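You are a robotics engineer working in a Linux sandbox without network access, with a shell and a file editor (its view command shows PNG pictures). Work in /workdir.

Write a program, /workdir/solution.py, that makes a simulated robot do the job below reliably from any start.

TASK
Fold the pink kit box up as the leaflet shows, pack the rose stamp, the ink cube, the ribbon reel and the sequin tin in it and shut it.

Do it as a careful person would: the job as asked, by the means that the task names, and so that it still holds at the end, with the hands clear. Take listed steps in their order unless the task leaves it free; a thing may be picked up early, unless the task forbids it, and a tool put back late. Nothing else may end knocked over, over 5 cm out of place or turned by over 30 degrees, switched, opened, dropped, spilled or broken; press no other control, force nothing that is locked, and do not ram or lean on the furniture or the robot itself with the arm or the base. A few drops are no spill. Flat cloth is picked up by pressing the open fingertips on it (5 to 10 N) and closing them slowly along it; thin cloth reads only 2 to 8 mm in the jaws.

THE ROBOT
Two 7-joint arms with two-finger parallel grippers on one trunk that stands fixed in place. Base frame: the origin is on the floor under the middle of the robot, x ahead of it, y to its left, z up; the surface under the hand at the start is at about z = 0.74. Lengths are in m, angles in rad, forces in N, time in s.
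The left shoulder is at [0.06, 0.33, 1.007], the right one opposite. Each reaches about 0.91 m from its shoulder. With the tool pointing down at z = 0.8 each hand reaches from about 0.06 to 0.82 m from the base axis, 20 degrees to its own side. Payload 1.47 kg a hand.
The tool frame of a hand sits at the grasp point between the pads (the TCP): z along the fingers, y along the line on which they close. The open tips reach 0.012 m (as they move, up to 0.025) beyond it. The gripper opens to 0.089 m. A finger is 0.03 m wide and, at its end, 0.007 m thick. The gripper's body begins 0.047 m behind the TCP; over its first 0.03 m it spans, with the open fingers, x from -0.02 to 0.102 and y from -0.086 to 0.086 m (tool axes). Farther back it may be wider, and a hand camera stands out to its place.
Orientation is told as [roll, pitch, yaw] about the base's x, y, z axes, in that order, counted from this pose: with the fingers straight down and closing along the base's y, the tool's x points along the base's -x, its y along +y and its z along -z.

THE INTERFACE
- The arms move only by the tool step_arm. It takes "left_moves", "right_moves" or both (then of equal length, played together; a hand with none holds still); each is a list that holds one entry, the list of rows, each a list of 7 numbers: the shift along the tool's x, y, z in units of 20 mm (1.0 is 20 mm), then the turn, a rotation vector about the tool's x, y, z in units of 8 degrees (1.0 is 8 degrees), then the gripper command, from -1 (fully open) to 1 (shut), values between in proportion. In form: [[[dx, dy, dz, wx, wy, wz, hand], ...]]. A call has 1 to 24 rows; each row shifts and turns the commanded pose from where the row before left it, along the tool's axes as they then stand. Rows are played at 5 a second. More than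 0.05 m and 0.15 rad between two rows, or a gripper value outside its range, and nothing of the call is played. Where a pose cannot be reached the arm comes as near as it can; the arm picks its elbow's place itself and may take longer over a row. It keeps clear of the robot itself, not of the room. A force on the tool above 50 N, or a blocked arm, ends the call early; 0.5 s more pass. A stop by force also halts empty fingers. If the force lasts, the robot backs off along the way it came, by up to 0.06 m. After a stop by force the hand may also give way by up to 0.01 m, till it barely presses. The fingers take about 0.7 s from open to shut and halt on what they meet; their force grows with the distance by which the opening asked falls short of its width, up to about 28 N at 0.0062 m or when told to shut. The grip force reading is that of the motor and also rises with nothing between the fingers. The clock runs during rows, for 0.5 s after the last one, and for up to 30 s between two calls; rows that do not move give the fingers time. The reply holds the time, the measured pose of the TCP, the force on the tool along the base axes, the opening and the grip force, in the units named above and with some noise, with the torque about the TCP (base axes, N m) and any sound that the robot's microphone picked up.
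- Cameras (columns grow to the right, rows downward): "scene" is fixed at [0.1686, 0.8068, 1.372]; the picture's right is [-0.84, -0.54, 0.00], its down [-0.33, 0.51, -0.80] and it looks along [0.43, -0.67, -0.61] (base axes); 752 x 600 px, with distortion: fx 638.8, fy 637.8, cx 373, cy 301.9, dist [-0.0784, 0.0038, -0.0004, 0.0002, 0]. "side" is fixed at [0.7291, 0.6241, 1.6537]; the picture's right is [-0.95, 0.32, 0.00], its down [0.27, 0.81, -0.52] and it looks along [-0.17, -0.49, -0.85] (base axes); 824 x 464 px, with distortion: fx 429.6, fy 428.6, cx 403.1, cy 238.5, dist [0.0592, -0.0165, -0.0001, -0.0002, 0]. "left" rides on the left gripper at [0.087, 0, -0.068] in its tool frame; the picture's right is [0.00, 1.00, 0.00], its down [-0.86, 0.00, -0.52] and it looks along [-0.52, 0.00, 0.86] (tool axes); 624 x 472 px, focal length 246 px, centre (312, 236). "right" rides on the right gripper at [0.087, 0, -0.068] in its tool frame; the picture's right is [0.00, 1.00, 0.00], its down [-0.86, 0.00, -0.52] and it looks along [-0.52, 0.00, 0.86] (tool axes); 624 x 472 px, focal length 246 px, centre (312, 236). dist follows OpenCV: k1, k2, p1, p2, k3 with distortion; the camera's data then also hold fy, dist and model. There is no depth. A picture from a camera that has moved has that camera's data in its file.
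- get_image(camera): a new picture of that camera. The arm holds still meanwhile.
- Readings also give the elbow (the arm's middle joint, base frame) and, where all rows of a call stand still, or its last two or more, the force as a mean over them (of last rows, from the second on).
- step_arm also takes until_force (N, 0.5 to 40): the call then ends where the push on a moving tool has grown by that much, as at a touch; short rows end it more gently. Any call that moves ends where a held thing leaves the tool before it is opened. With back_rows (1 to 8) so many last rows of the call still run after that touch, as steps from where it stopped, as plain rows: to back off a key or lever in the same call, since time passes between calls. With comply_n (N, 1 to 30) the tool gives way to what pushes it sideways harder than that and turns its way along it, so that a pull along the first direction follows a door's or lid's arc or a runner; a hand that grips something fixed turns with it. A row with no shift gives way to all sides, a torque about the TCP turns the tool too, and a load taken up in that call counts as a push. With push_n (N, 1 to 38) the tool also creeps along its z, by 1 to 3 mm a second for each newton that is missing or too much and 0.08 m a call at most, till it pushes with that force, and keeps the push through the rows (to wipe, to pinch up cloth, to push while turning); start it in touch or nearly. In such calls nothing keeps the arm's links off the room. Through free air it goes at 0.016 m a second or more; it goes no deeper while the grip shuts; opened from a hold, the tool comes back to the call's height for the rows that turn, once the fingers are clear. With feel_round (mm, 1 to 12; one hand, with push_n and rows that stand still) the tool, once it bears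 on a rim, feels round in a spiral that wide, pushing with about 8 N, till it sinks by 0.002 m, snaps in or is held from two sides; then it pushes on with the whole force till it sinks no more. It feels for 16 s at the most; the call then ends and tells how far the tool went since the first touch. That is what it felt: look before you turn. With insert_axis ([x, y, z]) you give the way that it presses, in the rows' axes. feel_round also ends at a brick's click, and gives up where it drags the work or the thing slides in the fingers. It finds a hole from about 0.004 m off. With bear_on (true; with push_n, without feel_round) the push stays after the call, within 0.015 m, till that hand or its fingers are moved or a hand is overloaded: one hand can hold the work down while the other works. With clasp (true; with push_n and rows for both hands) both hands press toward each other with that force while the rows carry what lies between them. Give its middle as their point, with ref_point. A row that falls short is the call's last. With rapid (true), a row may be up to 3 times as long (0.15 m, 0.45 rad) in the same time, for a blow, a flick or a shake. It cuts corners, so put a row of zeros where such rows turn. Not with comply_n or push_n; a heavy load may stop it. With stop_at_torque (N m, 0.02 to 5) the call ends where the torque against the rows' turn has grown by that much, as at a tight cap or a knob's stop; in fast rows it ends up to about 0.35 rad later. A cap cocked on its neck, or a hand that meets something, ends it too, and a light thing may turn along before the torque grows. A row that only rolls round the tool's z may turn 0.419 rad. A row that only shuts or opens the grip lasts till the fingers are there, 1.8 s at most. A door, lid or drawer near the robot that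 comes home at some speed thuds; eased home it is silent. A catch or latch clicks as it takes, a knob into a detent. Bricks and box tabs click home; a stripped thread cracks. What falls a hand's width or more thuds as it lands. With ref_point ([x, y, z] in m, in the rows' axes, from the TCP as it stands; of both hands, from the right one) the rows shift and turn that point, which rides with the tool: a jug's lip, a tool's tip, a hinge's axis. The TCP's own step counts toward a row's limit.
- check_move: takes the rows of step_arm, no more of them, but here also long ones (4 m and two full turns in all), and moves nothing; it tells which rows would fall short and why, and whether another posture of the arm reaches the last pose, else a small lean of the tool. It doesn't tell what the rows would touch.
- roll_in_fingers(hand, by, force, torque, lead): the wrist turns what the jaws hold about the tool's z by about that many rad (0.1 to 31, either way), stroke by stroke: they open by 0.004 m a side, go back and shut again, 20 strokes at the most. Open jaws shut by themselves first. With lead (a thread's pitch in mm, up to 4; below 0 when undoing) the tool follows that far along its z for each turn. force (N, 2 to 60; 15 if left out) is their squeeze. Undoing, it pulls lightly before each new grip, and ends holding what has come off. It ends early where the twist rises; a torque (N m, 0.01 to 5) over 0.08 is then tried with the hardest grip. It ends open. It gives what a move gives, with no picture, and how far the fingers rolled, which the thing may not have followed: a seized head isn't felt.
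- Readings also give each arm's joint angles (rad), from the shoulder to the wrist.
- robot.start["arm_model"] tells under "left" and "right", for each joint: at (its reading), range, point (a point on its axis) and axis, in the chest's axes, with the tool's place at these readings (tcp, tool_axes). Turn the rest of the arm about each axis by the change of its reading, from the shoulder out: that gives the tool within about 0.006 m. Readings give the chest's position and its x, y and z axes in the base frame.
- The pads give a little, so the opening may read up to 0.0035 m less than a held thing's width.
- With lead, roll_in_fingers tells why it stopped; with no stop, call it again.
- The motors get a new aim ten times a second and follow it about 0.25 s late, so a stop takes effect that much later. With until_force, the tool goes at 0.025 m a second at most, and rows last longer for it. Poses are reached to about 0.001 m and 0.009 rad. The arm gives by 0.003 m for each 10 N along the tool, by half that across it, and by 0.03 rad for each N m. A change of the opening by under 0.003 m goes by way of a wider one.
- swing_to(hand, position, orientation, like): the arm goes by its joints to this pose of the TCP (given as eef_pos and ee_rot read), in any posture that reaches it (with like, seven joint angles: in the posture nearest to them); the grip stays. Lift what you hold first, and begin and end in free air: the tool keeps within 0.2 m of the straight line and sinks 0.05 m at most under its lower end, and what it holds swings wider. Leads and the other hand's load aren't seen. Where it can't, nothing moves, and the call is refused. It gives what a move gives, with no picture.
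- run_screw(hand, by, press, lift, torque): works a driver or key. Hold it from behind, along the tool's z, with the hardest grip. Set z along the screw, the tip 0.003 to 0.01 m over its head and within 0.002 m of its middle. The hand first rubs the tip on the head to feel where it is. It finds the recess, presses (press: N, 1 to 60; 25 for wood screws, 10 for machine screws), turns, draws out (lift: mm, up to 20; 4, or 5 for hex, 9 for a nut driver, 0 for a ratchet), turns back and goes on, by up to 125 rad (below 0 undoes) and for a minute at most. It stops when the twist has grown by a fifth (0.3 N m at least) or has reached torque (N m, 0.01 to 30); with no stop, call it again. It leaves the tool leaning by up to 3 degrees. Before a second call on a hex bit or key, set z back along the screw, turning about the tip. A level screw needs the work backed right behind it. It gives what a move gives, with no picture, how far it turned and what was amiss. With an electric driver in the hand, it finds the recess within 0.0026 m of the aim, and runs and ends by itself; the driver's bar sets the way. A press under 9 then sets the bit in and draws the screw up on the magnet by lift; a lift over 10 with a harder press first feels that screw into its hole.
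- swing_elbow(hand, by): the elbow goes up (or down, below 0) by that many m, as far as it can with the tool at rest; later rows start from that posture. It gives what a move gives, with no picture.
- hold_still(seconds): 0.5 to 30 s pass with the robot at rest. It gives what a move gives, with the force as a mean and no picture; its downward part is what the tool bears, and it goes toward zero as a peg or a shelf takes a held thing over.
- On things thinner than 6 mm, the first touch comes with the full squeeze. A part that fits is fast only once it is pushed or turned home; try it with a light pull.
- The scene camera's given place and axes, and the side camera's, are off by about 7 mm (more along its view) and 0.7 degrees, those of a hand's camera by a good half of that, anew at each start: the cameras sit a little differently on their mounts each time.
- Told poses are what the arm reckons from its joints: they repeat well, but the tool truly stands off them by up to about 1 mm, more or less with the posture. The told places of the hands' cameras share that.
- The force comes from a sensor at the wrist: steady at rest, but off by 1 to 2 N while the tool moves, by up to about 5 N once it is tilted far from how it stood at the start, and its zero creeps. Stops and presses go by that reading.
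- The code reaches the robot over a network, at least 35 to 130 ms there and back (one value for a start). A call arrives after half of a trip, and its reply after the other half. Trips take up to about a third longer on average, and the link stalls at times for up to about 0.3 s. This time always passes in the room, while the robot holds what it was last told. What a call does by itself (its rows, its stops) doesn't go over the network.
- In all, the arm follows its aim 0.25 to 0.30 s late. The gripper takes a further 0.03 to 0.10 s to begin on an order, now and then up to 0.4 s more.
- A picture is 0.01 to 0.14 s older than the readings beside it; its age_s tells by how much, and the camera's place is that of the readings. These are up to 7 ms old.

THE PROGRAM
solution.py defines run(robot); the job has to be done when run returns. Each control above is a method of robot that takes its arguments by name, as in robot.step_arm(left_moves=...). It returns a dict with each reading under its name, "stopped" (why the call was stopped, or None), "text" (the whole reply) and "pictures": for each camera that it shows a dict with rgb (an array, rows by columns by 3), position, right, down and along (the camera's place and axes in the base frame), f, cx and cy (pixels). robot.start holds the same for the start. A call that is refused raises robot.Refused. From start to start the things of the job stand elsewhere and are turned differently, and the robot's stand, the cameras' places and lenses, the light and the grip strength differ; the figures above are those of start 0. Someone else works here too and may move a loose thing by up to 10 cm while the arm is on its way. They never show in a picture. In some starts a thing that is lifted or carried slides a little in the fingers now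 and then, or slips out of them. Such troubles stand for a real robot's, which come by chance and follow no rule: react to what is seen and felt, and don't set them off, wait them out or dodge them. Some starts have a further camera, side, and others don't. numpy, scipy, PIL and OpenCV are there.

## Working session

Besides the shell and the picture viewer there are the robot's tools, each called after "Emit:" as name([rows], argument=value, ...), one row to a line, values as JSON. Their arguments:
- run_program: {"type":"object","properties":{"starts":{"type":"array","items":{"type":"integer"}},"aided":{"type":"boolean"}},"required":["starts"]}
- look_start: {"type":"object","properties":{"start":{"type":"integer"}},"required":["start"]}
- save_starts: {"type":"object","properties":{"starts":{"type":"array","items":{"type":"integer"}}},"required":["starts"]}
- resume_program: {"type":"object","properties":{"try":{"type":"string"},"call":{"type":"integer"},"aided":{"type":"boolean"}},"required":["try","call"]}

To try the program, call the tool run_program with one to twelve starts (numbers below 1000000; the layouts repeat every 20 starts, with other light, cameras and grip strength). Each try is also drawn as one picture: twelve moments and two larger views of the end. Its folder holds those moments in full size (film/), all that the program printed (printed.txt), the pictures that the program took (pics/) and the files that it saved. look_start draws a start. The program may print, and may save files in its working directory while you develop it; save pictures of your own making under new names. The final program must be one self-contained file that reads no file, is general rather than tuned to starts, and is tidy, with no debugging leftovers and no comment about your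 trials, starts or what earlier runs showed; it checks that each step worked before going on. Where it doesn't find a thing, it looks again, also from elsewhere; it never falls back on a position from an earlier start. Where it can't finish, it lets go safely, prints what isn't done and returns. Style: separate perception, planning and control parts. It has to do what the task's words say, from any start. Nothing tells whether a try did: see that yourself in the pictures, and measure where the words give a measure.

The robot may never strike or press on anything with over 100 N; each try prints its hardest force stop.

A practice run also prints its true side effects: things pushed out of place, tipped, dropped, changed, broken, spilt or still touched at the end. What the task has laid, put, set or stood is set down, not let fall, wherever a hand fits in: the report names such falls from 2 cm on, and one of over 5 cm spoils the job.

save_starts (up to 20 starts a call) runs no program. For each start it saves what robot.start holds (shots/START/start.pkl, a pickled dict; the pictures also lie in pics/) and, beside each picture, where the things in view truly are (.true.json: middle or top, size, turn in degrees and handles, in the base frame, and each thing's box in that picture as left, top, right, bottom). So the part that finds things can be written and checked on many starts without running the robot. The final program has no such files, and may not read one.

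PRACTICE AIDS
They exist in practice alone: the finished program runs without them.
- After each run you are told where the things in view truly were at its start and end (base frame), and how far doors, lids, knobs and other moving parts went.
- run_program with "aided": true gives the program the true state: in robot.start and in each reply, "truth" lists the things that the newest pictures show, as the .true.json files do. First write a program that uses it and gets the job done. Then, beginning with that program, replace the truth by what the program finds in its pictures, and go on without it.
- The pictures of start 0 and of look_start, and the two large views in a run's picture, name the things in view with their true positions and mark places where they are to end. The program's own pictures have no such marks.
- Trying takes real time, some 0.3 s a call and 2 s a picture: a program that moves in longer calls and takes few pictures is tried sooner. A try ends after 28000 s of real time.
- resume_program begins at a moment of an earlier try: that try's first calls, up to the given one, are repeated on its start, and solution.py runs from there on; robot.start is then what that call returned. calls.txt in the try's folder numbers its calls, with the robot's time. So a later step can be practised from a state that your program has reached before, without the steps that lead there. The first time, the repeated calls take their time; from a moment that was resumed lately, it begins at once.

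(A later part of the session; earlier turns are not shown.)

```bash
cd /workdir && cat src/e_job.py
```

```text
class Eyes:
    """Takes the pictures."""

    def __init__(self, robot, arms):
        self.robot, self.arms = robot, arms
        self.gains = {camera: white_balance(picture) for camera, picture in robot.start["pictures"].items()}
        self.mounts = {camera: np.zeros(6) for camera in self.gains}

    def look(self, cameras=SIDES):
        hands = {hand: self.arms.pose(hand) for hand in SIDES}
        return [View(camera, self.robot.get_image(camera=camera)["pictures"][camera], self.gains[camera], self.mounts[camera], hands)
                for camera in cameras]


# =============================================================================
# Control: the job
# =============================================================================

TABLE_HEIGHT = 740.0
TRIES = 8
SURVEY = [(215, 100, 90), (215, 170, -30), (215, 170, -150)]
SWEEP = [(320, 230, -150), (320, 230, -30), (320, 230, 90)]


def require(condition, otherwise):
    if not condition:
        raise Trouble(otherwise)


class Job:
    """Each step checks its result and raises Trouble if it failed; it can then be called again."""

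    def __init__(self, robot):
        self.arms = Arms(robot)
        self.eyes = Eyes(robot, self.arms)
        self.scene = Scene()
        self.goal = self.holding = self.bending = self.carried = None

    def steps(self):
        return [("find the box and the things", self.survey),
                ("bring the blank to the table's edge", self.place_blank),
                *[(f"fold the {name} up", partial(self.fold, name)) for name in ("far side", "near side")],
                *[(f"fold the {ACROSS[side]} {ALONG[station.end]} ear in", partial(self.fold_ear, station, side))
                  for station in (BACK_EARS, FRONT_EARS) for side in (station.end, -station.end)],
                ("raise the front wall", self.raise_front),
                ("roll the inner wall over and lock it", self.lock_front),
                *[(f"fold the lid's {name} in", partial(self.fold, name)) for name in ("far wing", "near wing", "flap")],
                ("raise the back wall", self.raise_back),
                *[(f"pack the {name}", partial(self.pack, name)) for name in KINDS],
                ("see all four things in the box", self.check_packed),
                ("shut the lid", self.shut)]

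    # ---- moving and looking -------------------------------------------------

    @property
    def hands(self):
        return {side * self.scene.frame.lid_side: hand for hand, side in SIDES.items()}

    def stroke(self, hand, poses, step, settle=0, **options):
        """Go through poses given in the box's frame."""
        self.arms.go(hand, [self.scene.frame.pose(pose) for pose in poses], step, settle, **options)

    def travel(self, hand, pose, cruise=70, settle=2):
        """Take an empty hand up, over and down to a pose."""
        route = plan_route(self.scene, hand, self.arms.aim[hand], pose, cruise)
        slowing = [shifted(pose, 12 * Z)] * int(route[-1].tcp[2] > pose.tcp[2] + 20)
        self.arms.go(hand, route + slowing + [pose], settle=settle, elbows_in=True)

    def reach(self, hand, pose, settle=0):
        self.travel(hand, self.scene.frame.pose(pose), settle=settle)

    def travel_both(self, poses, cruise=70):
        """Move both hands, first the one that makes room for the other."""
        self.release()
        for hand in sorted(poses, key=lambda h: SIDES[h] * (self.arms.aim[h].tcp - poses[h].tcp)[1]):
            self.travel(hand, poses[hand], cruise)

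    def release(self):
        for hand in list(self.arms.unloaded):
            self.arms.lift(hand, self.scene.height + 100)
        self.holding = None

    def stand_back(self):
        self.travel_both({hand: lookout(self.scene.edge, hand) for hand in SIDES})

    def look_around(self, places):
        views = []
        for place in places:
            poses = {hand: wrist_turn(hand, self.arms.aim[hand], lookout(self.scene.edge, hand, *place)) for hand in SIDES}
            self.arms.together(poses, settle=3, elbows_in=True)
            views += self.eyes.look()
        return views

    def look_at_box(self):
        views = self.eyes.look()
        require(self.scene.track_box(views), "the box is not in sight")
        return views

    def search(self):
        """Find the box and the things anew, from all round."""
        self.stand_back()
        views = self.look_around(SWEEP)
        if self.scene.track_box(views) and self.bending:
            self.scene.measure(views, self.bending)
        for name in KINDS:
            if not self.scene.spot(views, name, 170):
                self.scene.spot(views, name)

    def let_go(self):
        """Open what pinches and take both hands off the work."""
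        arms = self.arms
        for hand in sorted(SIDES, key=lambda h: h in arms.unloaded):
            if hand not in arms.unloaded and 1 < arms.pose(hand).gap < 25:
                arms.grip(hand, 35)
            arms.lift(hand, TABLE_HEIGHT + 110, elbows_in=hand not in arms.unloaded)
        self.holding = None

    # ---- getting ready ------------------------------------------------------

    def survey(self):
        """Map the table, feel its height, and true the hands' cameras on the flat blank."""
        scene, arms = self.scene, self.arms
        views = self.eyes.look()
        scene.edge = find_table_edge(views + self.eyes.look(["scene"]), TABLE_HEIGHT)
        for hand in SIDES:
            pose = lookout(scene.edge, hand, 215, 190)
            arms.swing(hand, pose, elbow_up(hand, pose))
        views += self.look_around(SURVEY + SWEEP)
        frame = fit_box(views, search_box(views, scene.shape, TABLE_HEIGHT), scene.shape)[0]
        hand = "right" if frame.lid_side > 0 else "left"
        arms.go(hand, [frame.pose(tip_pose([-30, -40, z], hand_axes(-Y), 0)) for z in (100, 20)], settle=2)
        require(arms.touch(hand, -35 * Z, 3), "the table is not felt")
        frame.origin[2] = tip_of(arms.pose(hand))[2] - CARD
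        arms.lift(hand, frame.origin[2] + 100)
        scene.frame, share, _ = fit_box(views, frame, scene.shape, mounts=[self.eyes.mounts[hand] for hand in SIDES])
        require(share > 0.75, "the flat box is not in sight")
        scene.edge, scene.things = find_table_edge(views, scene.height), {}
        for name in KINDS:
            require(scene.spot(views, name) or scene.spot(self.eyes.look(["scene"]), name), f"the {name} is not in sight")
        places = np.array([spot.place for spot in scene.things.values()])
        scene.table = Table(views, scene.edge, scene.frame.to_base(scene.shape.surface(8)), places)
        arms.table_ends = scene.table.ends
        self.goal = plan_work_place(scene)

    def place_blank(self):
        scene = self.scene
        for _ in range(8):
            self.travel_both({hand: lookout(scene.edge, hand, 230, 170) for hand in SIDES})
            views = self.look_at_box()
            for name in KINDS:
                scene.spot(views, name, 140)
            zone = room_needed(scene.frame, self.goal)
            if names := in_the_way(scene, zone):
                self.move_thing(names[0], lambda grasp: plan_aside(scene, grasp, zone))
            elif is_at(scene.frame, self.goal):
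                return
            else:
                self.shove()
        raise Trouble("the blank does not come to its place")

    def shove(self):
        """Slide the blank with the fingertips on the table, as they would ride up on the card from any higher."""
        paths = plan_shove(self.scene, self.hands, self.goal)
        self.travel_both({hand: shifted(path[0], 45 * Z) for hand, path in paths.items()}, 45)
        before = self.scene.frame
        self.look_at_box()
        if is_at(self.scene.frame, before):
            paths = plan_shove(self.scene, self.hands, self.goal)
            self.arms.together({hand: [shifted(path[0], 5 * Z)] for hand, path in paths.items()}, 10, 1)
            for hand, path in paths.items():
                over_table = self.arms.touch(hand, -10 * Z, 2.5, 1.0)
                level = self.arms.aim[hand].tcp[2] - path[0].tcp[2] - 0.3 if over_table else 0.3
                paths[hand] = [shifted(pose, level * Z) for pose in path]
            self.arms.together(paths)
            self.scene.frame = self.goal

    # ---- folding ------------------------------------------------------------

    def take_station(self, station):
        """Hold the box down with one hand and look at it with the other, which is returned."""
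        worker, holder = self.hands[station.end], self.hands[-station.end]
        if self.holding != station.hold:
            self.hover({worker: look_pose(station), holder: hold_pose(station, 75)})
            self.stroke(holder, [hold_pose(station, z) for z in (75, 19, 7)], FAST)
            self.arms.bear_down(holder, station.hold.force, 4)
            self.holding = station.hold
        self.inspect(station)
        return worker

    def hover(self, poses):
        """Bring both hands to poses in the box's frame, following the box if it is found elsewhere."""
        for _ in range(3):
            before = self.scene.frame
            aims = {hand: before.pose(pose) for hand, pose in poses.items()}
            self.travel_both(aims)
            if not self.scene.track_box(self.eyes.look()):
                self.stand_back()
                self.look_at_box()
                self.travel_both(aims)
            if is_at(self.scene.frame, before):
                return
        raise Trouble("the box does not stay in its place")

    def inspect(self, station):
        """Look at the box while it is held."""
        self.reach(self.hands[station.end], look_pose(station), settle=2)
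        views = self.eyes.look()
        self.scene.follow_box(views)
        return views

    def get_under(self, hand, catch, stroke):
        """Prise up the edge of a panel that lies flat on the table, let it down, and scoop it up from beneath."""
        def offset():
            return self.scene.frame.to_local(self.arms.pose(hand).tcp) - catch.at(0, 0).tcp

        self.reach(hand, catch.at(0, 8, 6))
        require(self.arms.touch(hand, -12 * Z, 3, 1.0) and abs(level := offset()[2]) < 2.4, "the table is not felt beside the card")
        self.stroke(hand, [catch.at(0, beyond, level - 1) for beyond in (5, -5)], 5)
        felt = (offset() @ catch.out) * catch.out
        self.stroke(hand, [shifted(pose, felt) for pose in catch.prise(level)], 10)
        self.stroke(hand, catch.let_down() + [stroke.at(0, 10, 4), stroke.at(0, 7, level + 0.5)], 15)
        self.stroke(hand, stroke.scoop(level + 0.5), 5)

    def check_angle(self, views, least):
        angle = self.scene.measure(views, self.bending)
        require(angle >= least, f"the {self.bending} is bent by only {angle:.0f} degrees")
        self.bending = None

    def fold(self, name):
        fold, angle = FOLDS[name], self.scene.angle(name)
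        hand, self.bending = self.take_station(fold.station), name
        stroke = Stroke(name, fold.push_at, fold.station.camera)
        if angle > 30:
            self.reach(hand, stroke.behind(angle - 20, 12))
        elif fold.catch_at is None:
            self.reach(hand, stroke.at(0, 10, 4), settle=2)
            self.stroke(hand, stroke.scoop(-6), 5)
        else:
            self.get_under(hand, Stroke(name, fold.catch_at, fold.station.camera), stroke)
        self.stroke(hand, stroke.push_over(angle - 15 if angle > 30 else 40, fold.bend), 10, 1)
        self.arms.wait(fold.seconds)
        self.stroke(hand, stroke.let_back(fold.bend), 12)
        self.scene.expect({name: fold.enough + 6})
        self.check_angle(self.inspect(fold.station), fold.enough)

    def fold_ear(self, station, side):
        hand, self.bending = self.take_station(station), f"{ACROSS[side]} {ALONG[station.end]} ear"
        start, push, back = ear_stroke(station.end, side)
        self.reach(hand, start, settle=1)
        self.stroke(hand, push, 14, 4)
        self.stroke(hand, back, 25)
        self.scene.expect({self.bending: 85})
        self.check_angle(self.inspect(station), 72)

    def raise_front(self):
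        """Push the front wall upright by its far end; it sinks back halfway."""
        hand, self.bending = self.take_station(FRONT), "front wall"
        if self.scene.angle("front wall") < 30:
            stroke = Stroke("inner wall", 0, X)
            self.get_under(hand, stroke, stroke)
            self.stroke(hand, [behind_front(*state) for state in FRONT_UP], 5, 1, until_force=25, elbows_in=True)
            self.stroke(hand, [behind_front(*state) for state in FRONT_BACK], 12)
            self.scene.expect({"front wall": 43, "wall top": 2, "inner wall": 8})
        self.check_angle(self.inspect(FRONT), 30)

    def roll_inner_wall(self, hand):
        """Roll it over the ears and down; unless its tabs catch, it springs back halfway."""
        start, *poses = ROLL if self.scene.angle("wall top") < 30 else ROLL_AGAIN
        self.reach(hand, start)
        for pose in poses:
            self.stroke(hand, [pose], 7)
            require(self.arms.force(hand)[2] < 28, "the inner wall jams on the ears")
        self.scene.expect({"front wall": 50, "wall top": 48, "inner wall": 58})

    def seat_tabs(self, hand, slant):
        """Sweep the tabs along the floor, drag them down into their slots, and press on the wall's top."""
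        self.stroke(hand, [ASTRIDE_FRONT], 8)
        self.stroke(hand, [sweeping(20, 41), sweeping(0, 37), *[sweeping(slant, out) for out in (36, 36, 36, 43)]], 1.5, 1)
        self.arms.grip(hand, 45)
        self.stroke(hand, [shifted(ASTRIDE_FRONT, 65 * Z), shifted(OVER_FRONT, 20 * Z)], 15, 3)
        self.stroke(hand, [OVER_FRONT], 8, 2)
        self.arms.touch(hand, -28 * Z, 25, 1.5)
        self.stroke(hand, [OVER_FRONT], 8)

    def lock_front(self):
        hand = self.take_station(FRONT)
        for slant in SLANTS:
            if not self.arms.clicks:
                self.roll_inner_wall(hand)
                self.seat_tabs(hand, slant)
        require(self.arms.clicks, "the tabs did not click")
        self.scene.firm = ("near side", "far side", "front wall", "wall top")
        self.scene.expect(dict.fromkeys([*self.scene.firm, "inner wall", "near front ear", "far front ear"], 89.5))

    def raise_back(self):
        """Lift the lid by its flap till the back wall is upright, and let it sink back as far as it will."""
        scene, hand, self.bending = self.scene, self.take_station(BACK), "back wall"
        wall, flap = scene.angle("back wall"), scene.angle("flap")
        self.reach(hand, on_flap(wall, flap, 40, 60))
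        self.stroke(hand, [on_flap(wall, flap, 40)], 15)
        require(0.8 < self.arms.grip(hand, 0) < 8, "the flap is not in the jaws")
        self.stroke(hand, [on_flap(a, flap) for a in np.linspace(wall, 92, 10)], 15, 1)
        self.arms.wait(10)
        self.stroke(hand, [on_flap(a, flap) for a in (80, 70, 60, 50)], 15)
        self.arms.grip(hand, 50)
        self.stroke(hand, [on_flap(50, flap, 50, 75)], FAST)
        scene.expect({"back wall": 37, "flap": 40})
        self.stand_back()
        self.check_angle(self.look_at_box(), 28)

    # ---- packing ------------------------------------------------------------

    def approach(self, name):
        """Bring the open hand over a thing till a close look confirms where it stands; returns the grasp."""
        scene, period = self.scene, 360 / (KINDS[name].symmetry or 1)
        for _ in range(4):
            grasp = plan_grasp(scene, name)
            poses = {hand: lookout(scene.edge, hand) for hand in SIDES}
            poses[grasp.hand] = shifted(grasp.at(grasp.spot, grasp.width + Grasp.SLACK), 45 * Z)
            self.travel_both(poses, 50)
            require(scene.spot(self.eyes.look([grasp.hand]), name, 140), f"the {name} is not where it was")
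            place, turned = scene.things[name].place, wrap(scene.things[name].yaw - grasp.spot.yaw, period)
            if np.linalg.norm(place - grasp.spot.place) < 8 and abs(turned) < 8:
                spot = Spot(place, grasp.spot.yaw + turned)
                return Grasp(name, grasp.hand, grasp.at(spot, grasp.width), spot)
        raise Trouble(f"the {name} does not stay in its place")

    def move_thing(self, name, choose_spot):
        """Pick a thing up, carry it low and set it down on the spot chosen for the grasp."""
        self.carried = None
        scene, arms, grasp = self.scene, self.arms, self.approach(name)
        hand, spot = grasp.hand, choose_spot(grasp)
        around = grasp.at(grasp.spot, grasp.width + Grasp.SLACK)
        arms.go(hand, [shifted(around, 28 * Z)], 10)
        arms.go(hand, [around], 5, until_force=6)
        try:
            require(abs(arms.grip(hand, 0) - grasp.width) < 5, f"the {name} is not in the jaws")
            self.carried = name
            self.carry(grasp, spot)
            if scene.fits_inside(name, spot) and scene.track_box(self.eyes.look()):
                self.carry(grasp, choose_spot(grasp))
            self.carried = None
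        finally:
            scene.things[name] = grasp.spot_under(arms.aim[hand])
            self.set_down(grasp)
        arms.lift(hand, scene.height + 85)
        require(scene.spot(self.eyes.look([hand]), name, 100), f"the {name} is not where it was put")

    def carry(self, grasp, spot):
        route = plan_route(self.scene, grasp.hand, self.arms.aim[grasp.hand], grasp.at(spot, 0), 24, grasp)
        self.arms.go(grasp.hand, route, 22, 2, carrying=True)

    def set_down(self, grasp):
        """Lower what the hand holds till it stands, then open the jaws a little."""
        arms, hand = self.arms, grasp.hand
        if abs(arms.pose(hand).gap - grasp.width) < 5 and (height := arms.aim[hand].tcp[2] - grasp.pose.tcp[2]) > 2:
            if height < 14 or not arms.touch(hand, (12 - height) * Z, 4, 5.0):
                arms.touch(hand, -18 * Z, 3.5, 1.5)
        arms.grip(hand, min(arms.pose(hand).gap + 8, OPEN))

    def pack(self, name):
        """Set a thing in its corner, also if it has fallen into the box; an awkward grasp first sets it down nearer."""
        scene = self.scene

        def choose_spot(within, grasp):
            return plan_slot(scene, grasp, within) or plan_aside(scene, grasp, scene.frame.to_base(scene.shape.surface(15)))

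        for within in (14, np.inf):
            if self.carried == name or not scene.fits_inside(name, scene.things[name]):
                self.move_thing(name, partial(choose_spot, within))
        require(scene.fits_inside(name, scene.things[name]), "it is not inside the box")

    def look_into_box(self):
        self.travel_both({self.hands[1]: lookout(self.scene.edge, self.hands[1]),
                          self.hands[-1]: self.scene.frame.pose(tip_pose([-25, -15, 130], hand_axes(X), OPEN))})
        return self.look_at_box()

    def check_packed(self):
        for name in KINDS:
            self.pack(name)
        views = self.look_into_box()
        for name in KINDS:
            require(self.scene.spot(views, name, 100) and self.scene.fits_inside(name, self.scene.things[name]), f"the {name} is not in it")

    # ---- shutting -----------------------------------------------------------

    def shut(self):
        """One hand brings the lid over; the other keeps the box from sliding, tucks the flap in and presses the lid home."""
        scene, arms, front, back = self.scene, self.arms, self.hands[-1], self.hands[1]
        self.hover({front: at_front(-140, 70, 35), back: on_lid(*BEHIND_LID)})
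        gently = partial(self.stroke, until_force=18)
        gently(front, [at_front(y, 40, 35) for y in (-110, -92)], 15)
        scene.expect({"back wall": 60, "lid": 35})
        gently(back, [on_lid(*state) for state in LID_OVER], 15, elbows_in=True)
        self.stroke(front, [at_front(-125, 45, 35), at_front(-125, 85)], FAST)
        gently(front, tuck_stroke(), 5)
        for angle, y in ((15, -66), (10, -77)):
            poses = {back: lid_ajar(angle), front: at_front(y, 63)}
            arms.together({hand: between(arms.aim[hand], scene.frame.pose(pose), 4) for hand, pose in poses.items()})
        self.stroke(front, [at_front(-100, 66), at_front(-100, 100)], 15)
        gently(back, [lid_ajar(5), lid_ajar(1)], 4)
        gently(front, [at_front(-66, 70, 4), at_front(-66, 62, 4)], 15)
        arms.bear_down(front, 10, 6)
        self.stroke(back, [on_lid(90, 89, 94, 12)], 4)
        arms.wait(10)
        self.stroke(back, [on_lid(88, 90, 84, 12, OPEN, 10)], 6)
        arms.lift(back, scene.height + 120)
        self.travel_both({back: lookout(scene.edge, back), front: scene.frame.pose(LEVEL_WITH_LID)})
        arms.wait(5)
        gap = lid_gap(*self.eyes.look([front]), scene.frame)
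        require(gap < 7, f"the lid stands {gap} mm ajar")
        self.stand_back()


def accomplish(job, what, step, failures):
    """Try a step a few times, letting go and looking round after each failure; tells whether it worked."""
    for attempt in range(TRIES):
        try:
            if attempt and job.scene.table:
                job.search()
            step()
            return True
        except failures as failure:
            print(f"Could not {what}: {failure}")
            with suppress(*failures):
                job.let_go()
    return False


def run(robot):
    job = Job(robot)
    steps = job.steps()
    for number, (what, step) in enumerate(steps):
        if not accomplish(job, what, step, (Trouble, robot.Refused)):
            print("Not done: " + "; ".join(what for what, _ in steps[number:]) + ".")
            return
    print("The box is folded, packed and shut.")
```

```bash
cd /workdir && sed -n 50,125p runs/065_start111/log.txt; sed -n 105,118p runs/065_start111/calls.txt | cut -c1-260
```

```text
 99 shove/touch l 94.3,319.6,-0.3 g0.0/22 F-0.1,0.1,0.8  
 100 place_blank/shove l 93.6,320.5,-0.2 g0.0/22 F0.1,0.3,0.5 r 94.2,-167.0,-0.3 g0.0/19 F-0.4,0.1,0.9  
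 101 place_blank/shove l 0.8,422.3,-0.1 g0.0/21 F-1.8,-1.7,3.8 r -29.5,-63.0,0.1 g0.0/19 F-0.3,0.0,0.3 b390,-81,1 
 102 travel_both/travel l 4.9,310.3,169.2 g88.4/0 F0.2,-0.1,0.4  
 103 travel_both/travel r 4.9,-150.4,170.9 g88.8/0 F0.0,0.3,0.1  
FIT 105 390.6,-83.1,1.0 q0.96 err 0.6,-2.1,-0.0 
SPOT 105 rose stamp no
SPOT 105 ink cube 378.0,345.0 err 1.0,0.0 -1
SPOT 105 ribbon reel no
SPOT 105 sequin tin no
 106 travel_both/travel r -93.5,-167.2,46.4 g0.0/20 F-0.3,0.2,0.3  
 107 travel_both/travel l -94.1,320.2,45.3 g0.0/21 F0.2,-0.1,0.7  
FIT 109 391.8,-82.7,0.9 q0.91 err 1.8,-1.7,-0.1 
 110 place_blank/shove l -93.5,320.3,5.5 g0.0/21 F0.3,-0.0,0.7 r -93.6,-166.9,6.3 g0.0/22 F0.1,0.2,0.4  
 111 shove/touch r -93.6,-167.3,0.7 g0.0/0 F-0.3,-0.6,1.4  
  [111] stopped in row 9 (right hand): the force on the tool passed its limit at 50 N (the readings are from after the stop); the commanded pose is now the measured one
 112 shove/touch l -94.1,320.3,-0.7 g0.0/21 F-0.3,0.0,0.7  
 113 place_blank/shove l -94.1,320.4,-0.7 g0.0/21 F-0.8,-0.3,0.7 r -93.5,-167.2,0.7 g0.0/0 F-0.2,0.0,0.1  
 114 place_blank/shove l -94.2,321.9,-3.4 g0.0/21 F-15.7,-8.0,1.9 r -94.3,-162.9,0.5 g0.0/0 F-0.8,0.3,1.2 b392,-78,1 
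 115 travel_both/travel l 5.9,309.7,169.8 g88.8/0 F0.0,0.1,0.7  
 116 travel_both/travel r 5.6,-150.6,169.5 g88.4/0 F-0.3,-0.2,0.2  
FIT 118 392.6,-79.8,1.1 q0.98 err 0.6,-1.8,0.1 
SPOT 118 rose stamp no
SPOT 118 ink cube 377.5,344.5 err 0.5,-0.5 -1
SPOT 118 ribbon reel no
SPOT 118 sequin tin 492.0,349.5 err 1.0,-4.5 0
STEP 2 fold the far side up call 118 t 194
 119 travel_both/travel r 50.8,-109.9,109.2 g88.4/0 F-0.3,0.0,0.0  
 120 travel_both/travel l -22.2,67.9,85.1 g88.8/0 F-0.6,0.5,0.5  
 121 travel_both/travel l -24.7,51.8,78.8 g88.8/0 F-0.2,0.5,0.5  
FIT 123 393.0,-79.8,1.1 q0.97 err 1.0,-1.8,0.1 
 124 fold/take_station l -24.7,52.3,11.3 g88.8/0 F-0.2,0.2,0.6  
 125 take_station/bear_down l -25.4,51.7,7.7 g89.0/2 F-0.3,-2.3,24.9 b392,-79,1 
 126 take_station/bear_down l -25.5,51.7,7.4 g89.0/2 F-2.9,3.2,31.8  
 127 take_station/bear_down l -26.1,51.3,7.2 g89.0/2 F-0.8,-0.3,33.4  
 128 reach/travel r 49.9,-110.0,109.6 g88.4/0 F-0.3,-0.2,0.3  
FIT 130 392.6,-80.2,1.2 q0.96 err 0.6,-1.2,0.2 
 131 reach/travel r 99.4,-9.2,8.5 g88.4/0 F-0.5,0.3,0.6  
 132 get_under/touch r 99.4,-9.5,4.0 g88.4/0 F-0.6,-0.1,0.8  
 133 fold/get_under r 90.6,-9.8,4.5 g88.8/1 F5.3,1.2,0.0  
 134 fold/get_under r 69.7,-10.2,33.7 g88.4/0 F-0.1,-0.2,0.4 b390,-79,0 RS=11
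 135 fold/get_under r 99.3,-62.2,4.9 g88.4/0 F-0.5,0.1,0.5  
 136 fold/get_under r 79.2,-62.3,24.0 g88.8/2 F3.7,1.1,-2.0  RS=33
 137 fold r 29.7,-61.2,26.0 g46.8/4 F5.2,-1.2,13.1  RS=142 RFE=-14 RBE=-14
 139 fold r 49.0,-62.1,65.0 g44.7/0 F0.0,0.2,0.2  RS=88
 140 reach/travel r 51.4,-110.1,110.2 g88.4/0 F-0.5,0.3,0.2  
FIT 142 390.3,-81.0,0.3 q0.92 err 0.3,-2.0,0.3 
MEASURE 142 far side 88.0 true 87.5
STEP 3 fold the near side up call 142 t 252
 143 release/lift l -21.1,51.1,30.0 g88.8/1 F0.4,-0.7,3.8  
  [143] stopped in row 8 (left hand): the held thing left the tool; the commanded pose is now the measured one
 144 release/lift l -23.8,54.6,97.0 g88.8/0 F-0.3,0.4,0.4  
 145 travel_both/travel r -48.7,-110.5,110.3 g88.4/0 F-0.2,-0.4,0.3  
 146 travel_both/travel l 9.7,52.9,78.7 g54.8/0 F-0.5,0.1,0.4  
FIT 148 390.7,-80.1,0.2 q0.96 err 0.7,-1.1,0.2 
 149 fold/take_station l 9.3,53.0,10.5 g54.8/0 F-0.2,0.0,0.6  
 150 take_station/bear_down l 8.6,54.6,7.2 g57.5/8 F-2.5,1.9,24.0 b390,-78,0 
 151 take_station/bear_down l 8.5,54.7,7.2 g57.5/11 F-2.9,0.5,30.8  
 152 take_station/bear_down l 7.4,54.8,7.3 g57.1/10 F-1.2,0.4,29.9  
 153 reach/travel r -48.9,-111.0,110.7 g88.4/0 F-0.6,-0.1,0.4  
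FIT 155 390.8,-79.2,0.3 q0.93 err 0.8,-1.2,0.3 
 156 reach/travel r -101.3,-62.8,7.5 g88.4/0 F-0.6,-0.2,0.1  
 157 fold r -80.3,-64.0,20.8 g88.8/1 F-6.3,-1.7,-2.3 b393,-77,1 LS=28
 158 fold r -22.3,-62.2,24.0 g47.3/6 F-7.6,-4.2,18.4 b395,-77,2 LS=146 LFE=-24 LBE=-24
 160 fold r -51.4,-62.4,65.0 g46.8/0 F-0.5,0.0,0.3  LS=90 LFE=-22 LBE=-22
 161 reach/travel r -49.2,-109.7,109.9 g88.4/0 F0.0,0.2,0.1  
FIT 163 395.8,-78.4,2.2 q0.81 err 0.8,-1.4,0.2 
MEASURE 163 near side 90.0 true 89.6
STEP 4 fold the far back ear in call 163 t 306
 164 release/lift l 9.1,50.8,27.0 g55.2/0 F0.3,0.5,3.3 b395,-79,2 
  [164] stopped in row 8 (left hand): the held thing left the tool; the commanded pose is now the measured one
 165 release/lift l 4.8,51.2,98.3 g55.2/0 F-0.4,0.4,0.3  
 166 travel_both/travel l -0.6,89.4,110.1 g88.8/0 F-0.2,0.2,0.5  
 167 travel_both/travel r 1.0,-136.7,77.0 g88.4/0 F-0.4,0.3,0.2  
FIT 169 395.3,-80.3,2.1 q0.91 err 0.3,-1.3,0.1 
 170 fold_ear/take_station r 0.8,-137.3,9.6 g88.4/0 F-0.2,0.2,0.2  
105 168.7 s get_image
106 171.9 s step_arm
107 174.8 s step_arm
108 174.8 s get_image
109 175.0 s get_image
110 177.8 s step_arm
111 180.1 s step_arm
112 182.3 s step_arm
113 183.2 s step_arm
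114 188.7 s step_arm
115 191.6 s step_arm
116 194.4 s step_arm
117 194.5 s get_image
118 194.6 s get_image
```

```bash
cd /workdir && cat src/d_arms.py; cat lg; cat src/z_dbg.py
```

```text
# =============================================================================
# Control: the arms
# =============================================================================

TOOL_DOWN = np.diag([-1.0, 1.0, -1.0])
FAST = 35.0  # mm a row
ELBOW_DRIFT = 24.0  # mm a row, at most
ELBOW_ROOM = 130.0


class Arms:
    """Moves the hands through absolute poses in the base frame."""

    def __init__(self, robot):
        self.robot = robot
        self.reading = robot.start
        self.aim = {hand: self.pose(hand) for hand in SIDES}
        self.models = robot.start["arm_model"]
        self.table_ends = dict.fromkeys(SIDES, 500.0)
        self.unloaded = {}
        self.clicks = 0

    def pose(self, hand):
        axes = Rotation.from_euler("xyz", self.reading[hand + "_ee_rot"]).as_matrix() @ TOOL_DOWN
        gap = float(np.clip(1000 * self.reading[hand + "_finger_gap"], 0, OPEN))
        return Pose(1000 * np.array(self.reading[hand + "_eef_pos"]), axes, gap)

    def force(self, hand):
        return np.array(self.reading[hand + "_wrist_force"])

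    def _note(self, reading):
        self.reading = reading
        self.clicks += reading["text"].count("click")

    def _rows(self, hand, path):
        """The rows that lead from the hand's aim through a path of near poses."""
        rows = []
        for last, pose in zip([self.aim[hand]] + path, path):
            grip = np.clip(1 - 2 * pose.gap / OPEN, -1, 1)
            rows.append(np.r_[last.axes.T @ (pose.tcp - last.tcp) / 20, twist_between(last, pose) / 8, grip].tolist())
        return rows

    def play(self, paths, carrying=False, elbows_in=False, **options):
        """Play equally long paths, one for each hand; returns why it was stopped, or None."""
        while length := len(next(iter(paths.values()))):
            count = min([length % 24 or 24] + [self.mind_elbow(hand) for hand in paths if elbows_in])
            moves = {hand + "_moves": [self._rows(hand, path[:count])] for hand, path in paths.items()}
            self._note(self.robot.step_arm(**moves, **options))
            stopped = self.reading["stopped"]
            if row := re.search(r"row (\d+)", stopped or ""):
                count = int(np.clip(int(row[1]), 1, count))
            if "out of reach" in self.reading["text"]:
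                stopped = stopped or "a pose was out of reach"
            for hand, path in paths.items():
                self.aim[hand] = self.pose(hand)._replace(gap=path[count - 1].gap) if stopped else path[count - 1]
            if stopped and (carrying or "left the tool" not in stopped):
                return stopped
            # Card that slides off a finger also counts as a thing leaving the tool: catch up and go on.
            paths = {hand: (between(self.aim[hand], path[count - 1], 3) if stopped else []) + path[count:]
                     for hand, path in paths.items()}
        return None

    def move(self, hand, poses, step=FAST, settle=0, **options):
        """Go through the poses and rest for some rows; returns why it was stopped, or None."""
        return self.play({hand: subdivide(self.aim[hand], poses, step) + [poses[-1]] * settle}, **options)

    def go(self, hand, poses, step=FAST, settle=0, **options):
        """A move that has to arrive."""
        self.together({hand: poses}, step, settle, **options)

    def together(self, poses, step=FAST, settle=0, **options):
        """Take each hand through its poses, all at once; they have to arrive."""
        paths = {hand: subdivide(self.aim[hand], poses[hand], step) for hand in poses}
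        rows = max(map(len, paths.values())) + settle
        stopped = self.play({hand: path + path[-1:] * (rows - len(path)) for hand, path in paths.items()}, **options)
        if stopped:
            raise Trouble(stopped)

    def wait(self, seconds):
        if seconds:
            self._note(self.robot.hold_still(seconds=seconds))

    def touch(self, hand, by, force, step=2.0):
        """Shift until the push has grown by force; tells whether it did."""
        return self.move(hand, [shifted(self.aim[hand], by)], step, until_force=force) is not None

    def grip(self, hand, gap):
        self.move(hand, [self.aim[hand]._replace(gap=gap)], settle=2)
        return self.pose(hand).gap

    def give(self, hand, force):
        """How far past its place the hand must aim to press down with this force; a loaded wrist also gives outward."""
        outward = unit((self.aim[hand].tcp - shoulder(hand)) * (X + Y))
        return -force * (0.4 * Z + 0.25 * outward)

    def bear_down(self, hand, force, air):
        """Come down through air mm, press without dragging, and keep the push while the other hand works."""
        zero = self.force(hand)
        near = shifted(self.aim[hand], -air * Z)
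        self.go(hand, [near, shifted(near, self.give(hand, force))], 3.0)
        for _ in range(3):
            drag = (self.force(hand) - zero) * (X + Y)
            self.move(hand, [shifted(self.aim[hand], 0.8 * drag)], 2.0, 2, push_n=force, bear_on=True,
                      insert_axis=(near.axes.T @ -Z).tolist())
            if np.linalg.norm((self.force(hand) - zero)[:2]) < 2.0:
                break
        self.unloaded[hand] = near

    def lift(self, hand, height, **options):
        """Raise the fingertips to this z at least, first easing off any push."""
        poses = [self.unloaded.pop(hand)] if hand in self.unloaded else []
        start = (poses or [self.aim[hand]])[0]
        if height > tip_of(start)[2] + 1:
            path = subdivide(self.aim[hand], poses + [shifted(start, 4 * Z)], 5.0) if poses else []
            self.go(hand, path + [shifted(start, (height - tip_of(start)[2]) * Z)], settle=1, **options)
            self.aim[hand] = self.pose(hand)._replace(gap=start.gap)

    def swing(self, hand, pose, joints):
        """Go through free air to a pose, in the posture nearest to these joint angles."""
        self._note(self.robot.swing_to(
            hand=hand, position=(pose.tcp / 1000).tolist(), like=joints.tolist(),
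            orientation=Rotation.from_matrix(pose.axes @ TOOL_DOWN).as_euler("xyz").tolist()))
        self.aim[hand] = self.pose(hand)._replace(gap=self.aim[hand].gap)
        if self.reading["stopped"]:
            raise Trouble(self.reading["stopped"])

    def mind_elbow(self, hand):
        """Draw the elbow in if it nears the table's end, where a wall may stand; returns how many rows are safe to play."""
        def outward():
            return SIDES[hand] * 1000 * self.reading[hand + "_elbow"][1]

        limit = self.table_ends[hand] - ELBOW_ROOM
        if outward() > limit - 2 * ELBOW_DRIFT:
            joints = np.array(self.reading[hand + "_joint angles"])
            with suppress(self.robot.Refused):
                self.swing(hand, self.aim[hand], elbow_shifted(self.models[hand], joints, -50 * SIDES[hand]))
        return max(2, int((limit - outward()) / ELBOW_DRIFT))


#!/bin/bash
# lg RUNprefix from to : moves without travel
f=$(ls -d /workdir/runs/$1*|head -1)/log.txt
sed -n "/^STEP $2 /,/^STEP ${3:-99} /p" $f | grep -v -E '/travel |look_around|/lift |take_station' | sed -E 's/^FIT ([0-9]+) [^ ]+ /F\1 /; s/ [a-z_]+\/([a-z_]+) / \1 /' | cut -c1-140


# ---------------- development layer ----------------
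import pickle, sys, time, traceback
SH={'inner wall':'IW','wall top':'WT','front wall':'FW','back wall':'BW','lid':'LID','lid flap':'FL','left lid wing':'LW','right lid wing':'RW','left side':'LS','right side':'RS','left front ear':'LFE','right front ear':'RFE','left back ear':'LBE','right back ear':'RBE'}
FINE=()
class D: n=0; T={}; prev={}; log=[]; job=None; t=0; f=None; marks={}; out=[]
def say(*a): D.f.write(' '.join(map(str,a))+'\n'); D.f.flush()
def f1(v): return ','.join(f'{x:.1f}' for x in v)
def tr():
    o={SH[n[13:]]:t['now'] for n,t in D.T.items() if 'now' in t and n[13:] in SH}
    return ' '.join(f'{k}={o[k]:.{int(k in FINE)}f}' for k in SH.values() if k in o and abs(o[k]-D.prev.get(k,0))>(0.25 if k in FINE else 1.4) and not D.prev.update({k:o[k]}))
def true_angle(panel,ls):
    n=panel.replace('near','left' if ls>0 else 'right').replace('far','right' if ls>0 else 'left').replace('wing','lid wing').replace('flap','lid flap')
    return D.T.get('pink kit box '+n,{}).get('now')
def spy(robot):
    class R:
        start=robot.start; Refused=robot.Refused
        def __getattr__(s,k):
            def f(**kw):
                r=getattr(robot,k)(**kw); D.n+=1; D.t=r.get('t',D.t)
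                D.T.update({t['name']:t for t in r.get('truth',[])})
                for p in r.get('pictures',{}).values(): p['call']=D.n
                if k=='step_arm' and D.job.scene.frame:
                    fr=D.job.scene.frame; st=[x.name for x in traceback.extract_stack() if x.name not in('f','play','go','together','move','stroke','<lambda>','run','accomplish','<module>','w','_run_code','_run_module_as_main')][-2:]
                    A=Arms(s); A.reading=r
                    b=D.T.get('pink kit box'); b=f"b{b['centre'][0]*1000:.0f},{b['centre'][1]*1000:.0f},{b['yaw']:.0f}"+(f" tilt{b['tilt']}" if b['tilt'] else '') if b else ''
                    if b==D.prev.get('b'): b=''
                    else: D.prev['b']=b
                    say(f' {D.n}','/'.join(st),*[f"{h[0]} {f1(fr.to_local(tip_of(A.pose(h))))} g{A.pose(h).gap:.1f}/{r[h+'_grip_force']:.0f} F{f1(A.force(h)@fr.axes)}" for h in SIDES if h+'_moves' in kw],b,tr())
                if k=='swing_to': say(f' {D.n} SWING',kw['hand'],f1(1000*np.array(r[kw['hand']+'_elbow'])),'off',f1(1000*(np.array(r[kw['hand']+'_eef_pos'])-kw['position'])))
                if k!='get_image': D.el.write(f"{D.n} {k} "+' '.join(f"{h[0]} {f1(1000*np.array(r[h+'_eef_pos']))} yaw {np.degrees(r[h+'_ee_rot'][2]):.0f} el {f1(1000*np.array(r[h+'_elbow']))} q {f1(r[h+'_joint angles'])}" for h in SIDES)+'\n'); D.el.flush()
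                for l in r['text'].split('\n'):
                    if not l.startswith(('t:','left_','right_','chest','taken','stops so','hardest')) and 'joints allow' not in l and 'as was asked' not in l and l.strip(): say(f'  [{D.n}]',l[:170])
                return r
            return f
    return R()
_vi=View.__init__
def vi(s,camera,picture,gains,mount,hands):
    _vi(s,camera,picture,gains,mount,hands); s.rec=(camera,picture.get('call'),gains,mount,{h:tuple(p) for h,p in hands.items()})
View.__init__=vi
def fst(f): return f and (f.origin.copy(),f.yaw,f.lid_side)
def rec(kind,s,views,*a):
    D.log.append(dict(kind=kind,n=D.n,views=[v.rec for v in views],frame=fst(s.frame),angles=dict(s.shape.angles),firm=s.firm,things={k:tuple(v) for k,v in s.things.items()},args=a,T=dict(D.T)))
_fit=fit_box
def fit_box(*a,**k):
    f,q,fx=_fit(*a,**k); b=D.T.get('pink kit box')
    say(f'FIT {D.n} {f1(f.origin[:2])},{f.yaw:.1f} q{q:.2f}'+'*'*(not fx),f"err {f1(f.origin[:2]-1000*np.array(b['centre'][:2]))},{wrap(f.yaw-b['yaw'],180):.1f}" if b else '',tr()); return f,q,fx
_lg=lid_gap
def lid_gap(*a): g=_lg(*a); say("MEASURE",D.n,"lidgap",g,"true",true_angle("lid",1),true_angle("back wall",1)); return g
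_tb,_me,_sp=Scene.follow_box,Scene.measure,Scene.spot
def tb(s,views,start=None): rec('track',s,views); return _tb(s,views,start)
def me(s,views,panel):
    rec('measure',s,views,panel); a=_me(s,views,panel); t=true_angle(panel,s.frame.lid_side)
    say(f'MEASURE {D.n} {panel} {a} true {t}')
    if TRUST and t is not None and abs(a-t)>6: say('WRONG'); s.expect({panel:t}); return t
    return a
def sp(s,views,name,within=None):
    rec('spot',s,views,name,within); ok=_sp(s,views,name,within); t=D.T.get(name)
    say(f'SPOT {D.n} {name}',(f1(s.things[name].place[:2])+(f" err {f1(s.things[name].place[:2]-1000*np.array(t['centre'][:2]))} {KINDS[name].symmetry and wrap(s.things[name].yaw-t['yaw'],360/KINDS[name].symmetry):.0f}" if t else '')) if ok else 'no')
    if TRUST and t and (not ok and len(views)==1 or ok and np.linalg.norm(s.things[name].place[:2]-1000*np.array(t['centre'][:2]))>15):
        say('WRONG'); s.things[name]=Spot(vec(*1000*np.array(t['centre'][:2]),s.height),t['yaw']); return True
    return ok
Scene.follow_box,Scene.measure,Scene.spot=tb,me,sp
def state(j):
    s=j.scene; t=s.table
    return dict(n=D.n,t=D.t,frame=fst(s.frame),goal=fst(j.goal),angles=dict(s.shape.angles),firm=s.firm,things={k:tuple(v) for k,v in s.things.items()},table=t and {**t.__dict__,'frame':fst(s.edge)},
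        holding=j.holding and tuple(j.holding),aim={h:tuple(p) for h,p in j.arms.aim.items()},unloaded={h:tuple(p) for h,p in j.arms.unloaded.items()},clicks=j.arms.clicks,models=j.arms.models,gains=j.eyes.gains,mounts=j.eyes.mounts)
def restore(j,d):
    s=j.scene; D.n=d['n']; s.frame=Frame(*d['frame']); j.goal=Frame(*d['goal']); s.shape=Shape(d['angles']); s.firm=d['firm']; s.things={k:Spot(*v) for k,v in d['things'].items()}
    s.table=Table.__new__(Table); s.table.__dict__.update(d['table']); s.edge=Frame(*d['table']['frame']); j.holding=d['holding'] and Hold(*d['holding'])
    j.arms.aim={h:Pose(*p) for h,p in d['aim'].items()}; j.arms.unloaded={h:Pose(*p) for h,p in d['unloaded'].items()}; j.arms.clicks=d['clicks']; j.arms.models=d['models']; j.arms.table_ends=s.table.ends; j.eyes.gains=d['gains']; j.eyes.mounts=d['mounts']
_print=print
def print(*a): say('PRINT',D.n,*a); _print(D.n,*a)
def run(robot):
    D.f=open('log.txt','w'); D.el=open('elbow.txt','w'); r=spy(robot); r.start.setdefault('pictures',{}); r.start.setdefault('arm_model',{}); job=D.job=Job(r); first=0
    if RESUME:
        import base64,zlib
        first,d=min(pickle.loads(zlib.decompress(base64.b64decode(RESUME))),key=lambda e:abs(e[1]['t']-robot.start['t']) if 't' in e[1] else min(np.linalg.norm(e[1]['aim'][h][0]-job.arms.pose(h).tcp) for h in SIDES)); restore(job,d)
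    try:
        for i,(what,step) in list(enumerate(job.steps()))[first:LAST]:
            say(f'STEP {i} {what} call {D.n} t {D.t:.0f}'); D.marks[i]=state(job)
            if not accomplish(job,what,step,(Trouble,robot.Refused)): print('GAVE UP',what); break
        else: print('DONE',f't {D.t:.0f}')
    except Exception: print(traceback.format_exc()[-600:])
    finally: pickle.dump((D.log,D.marks),open('log.pkl','wb'))
```

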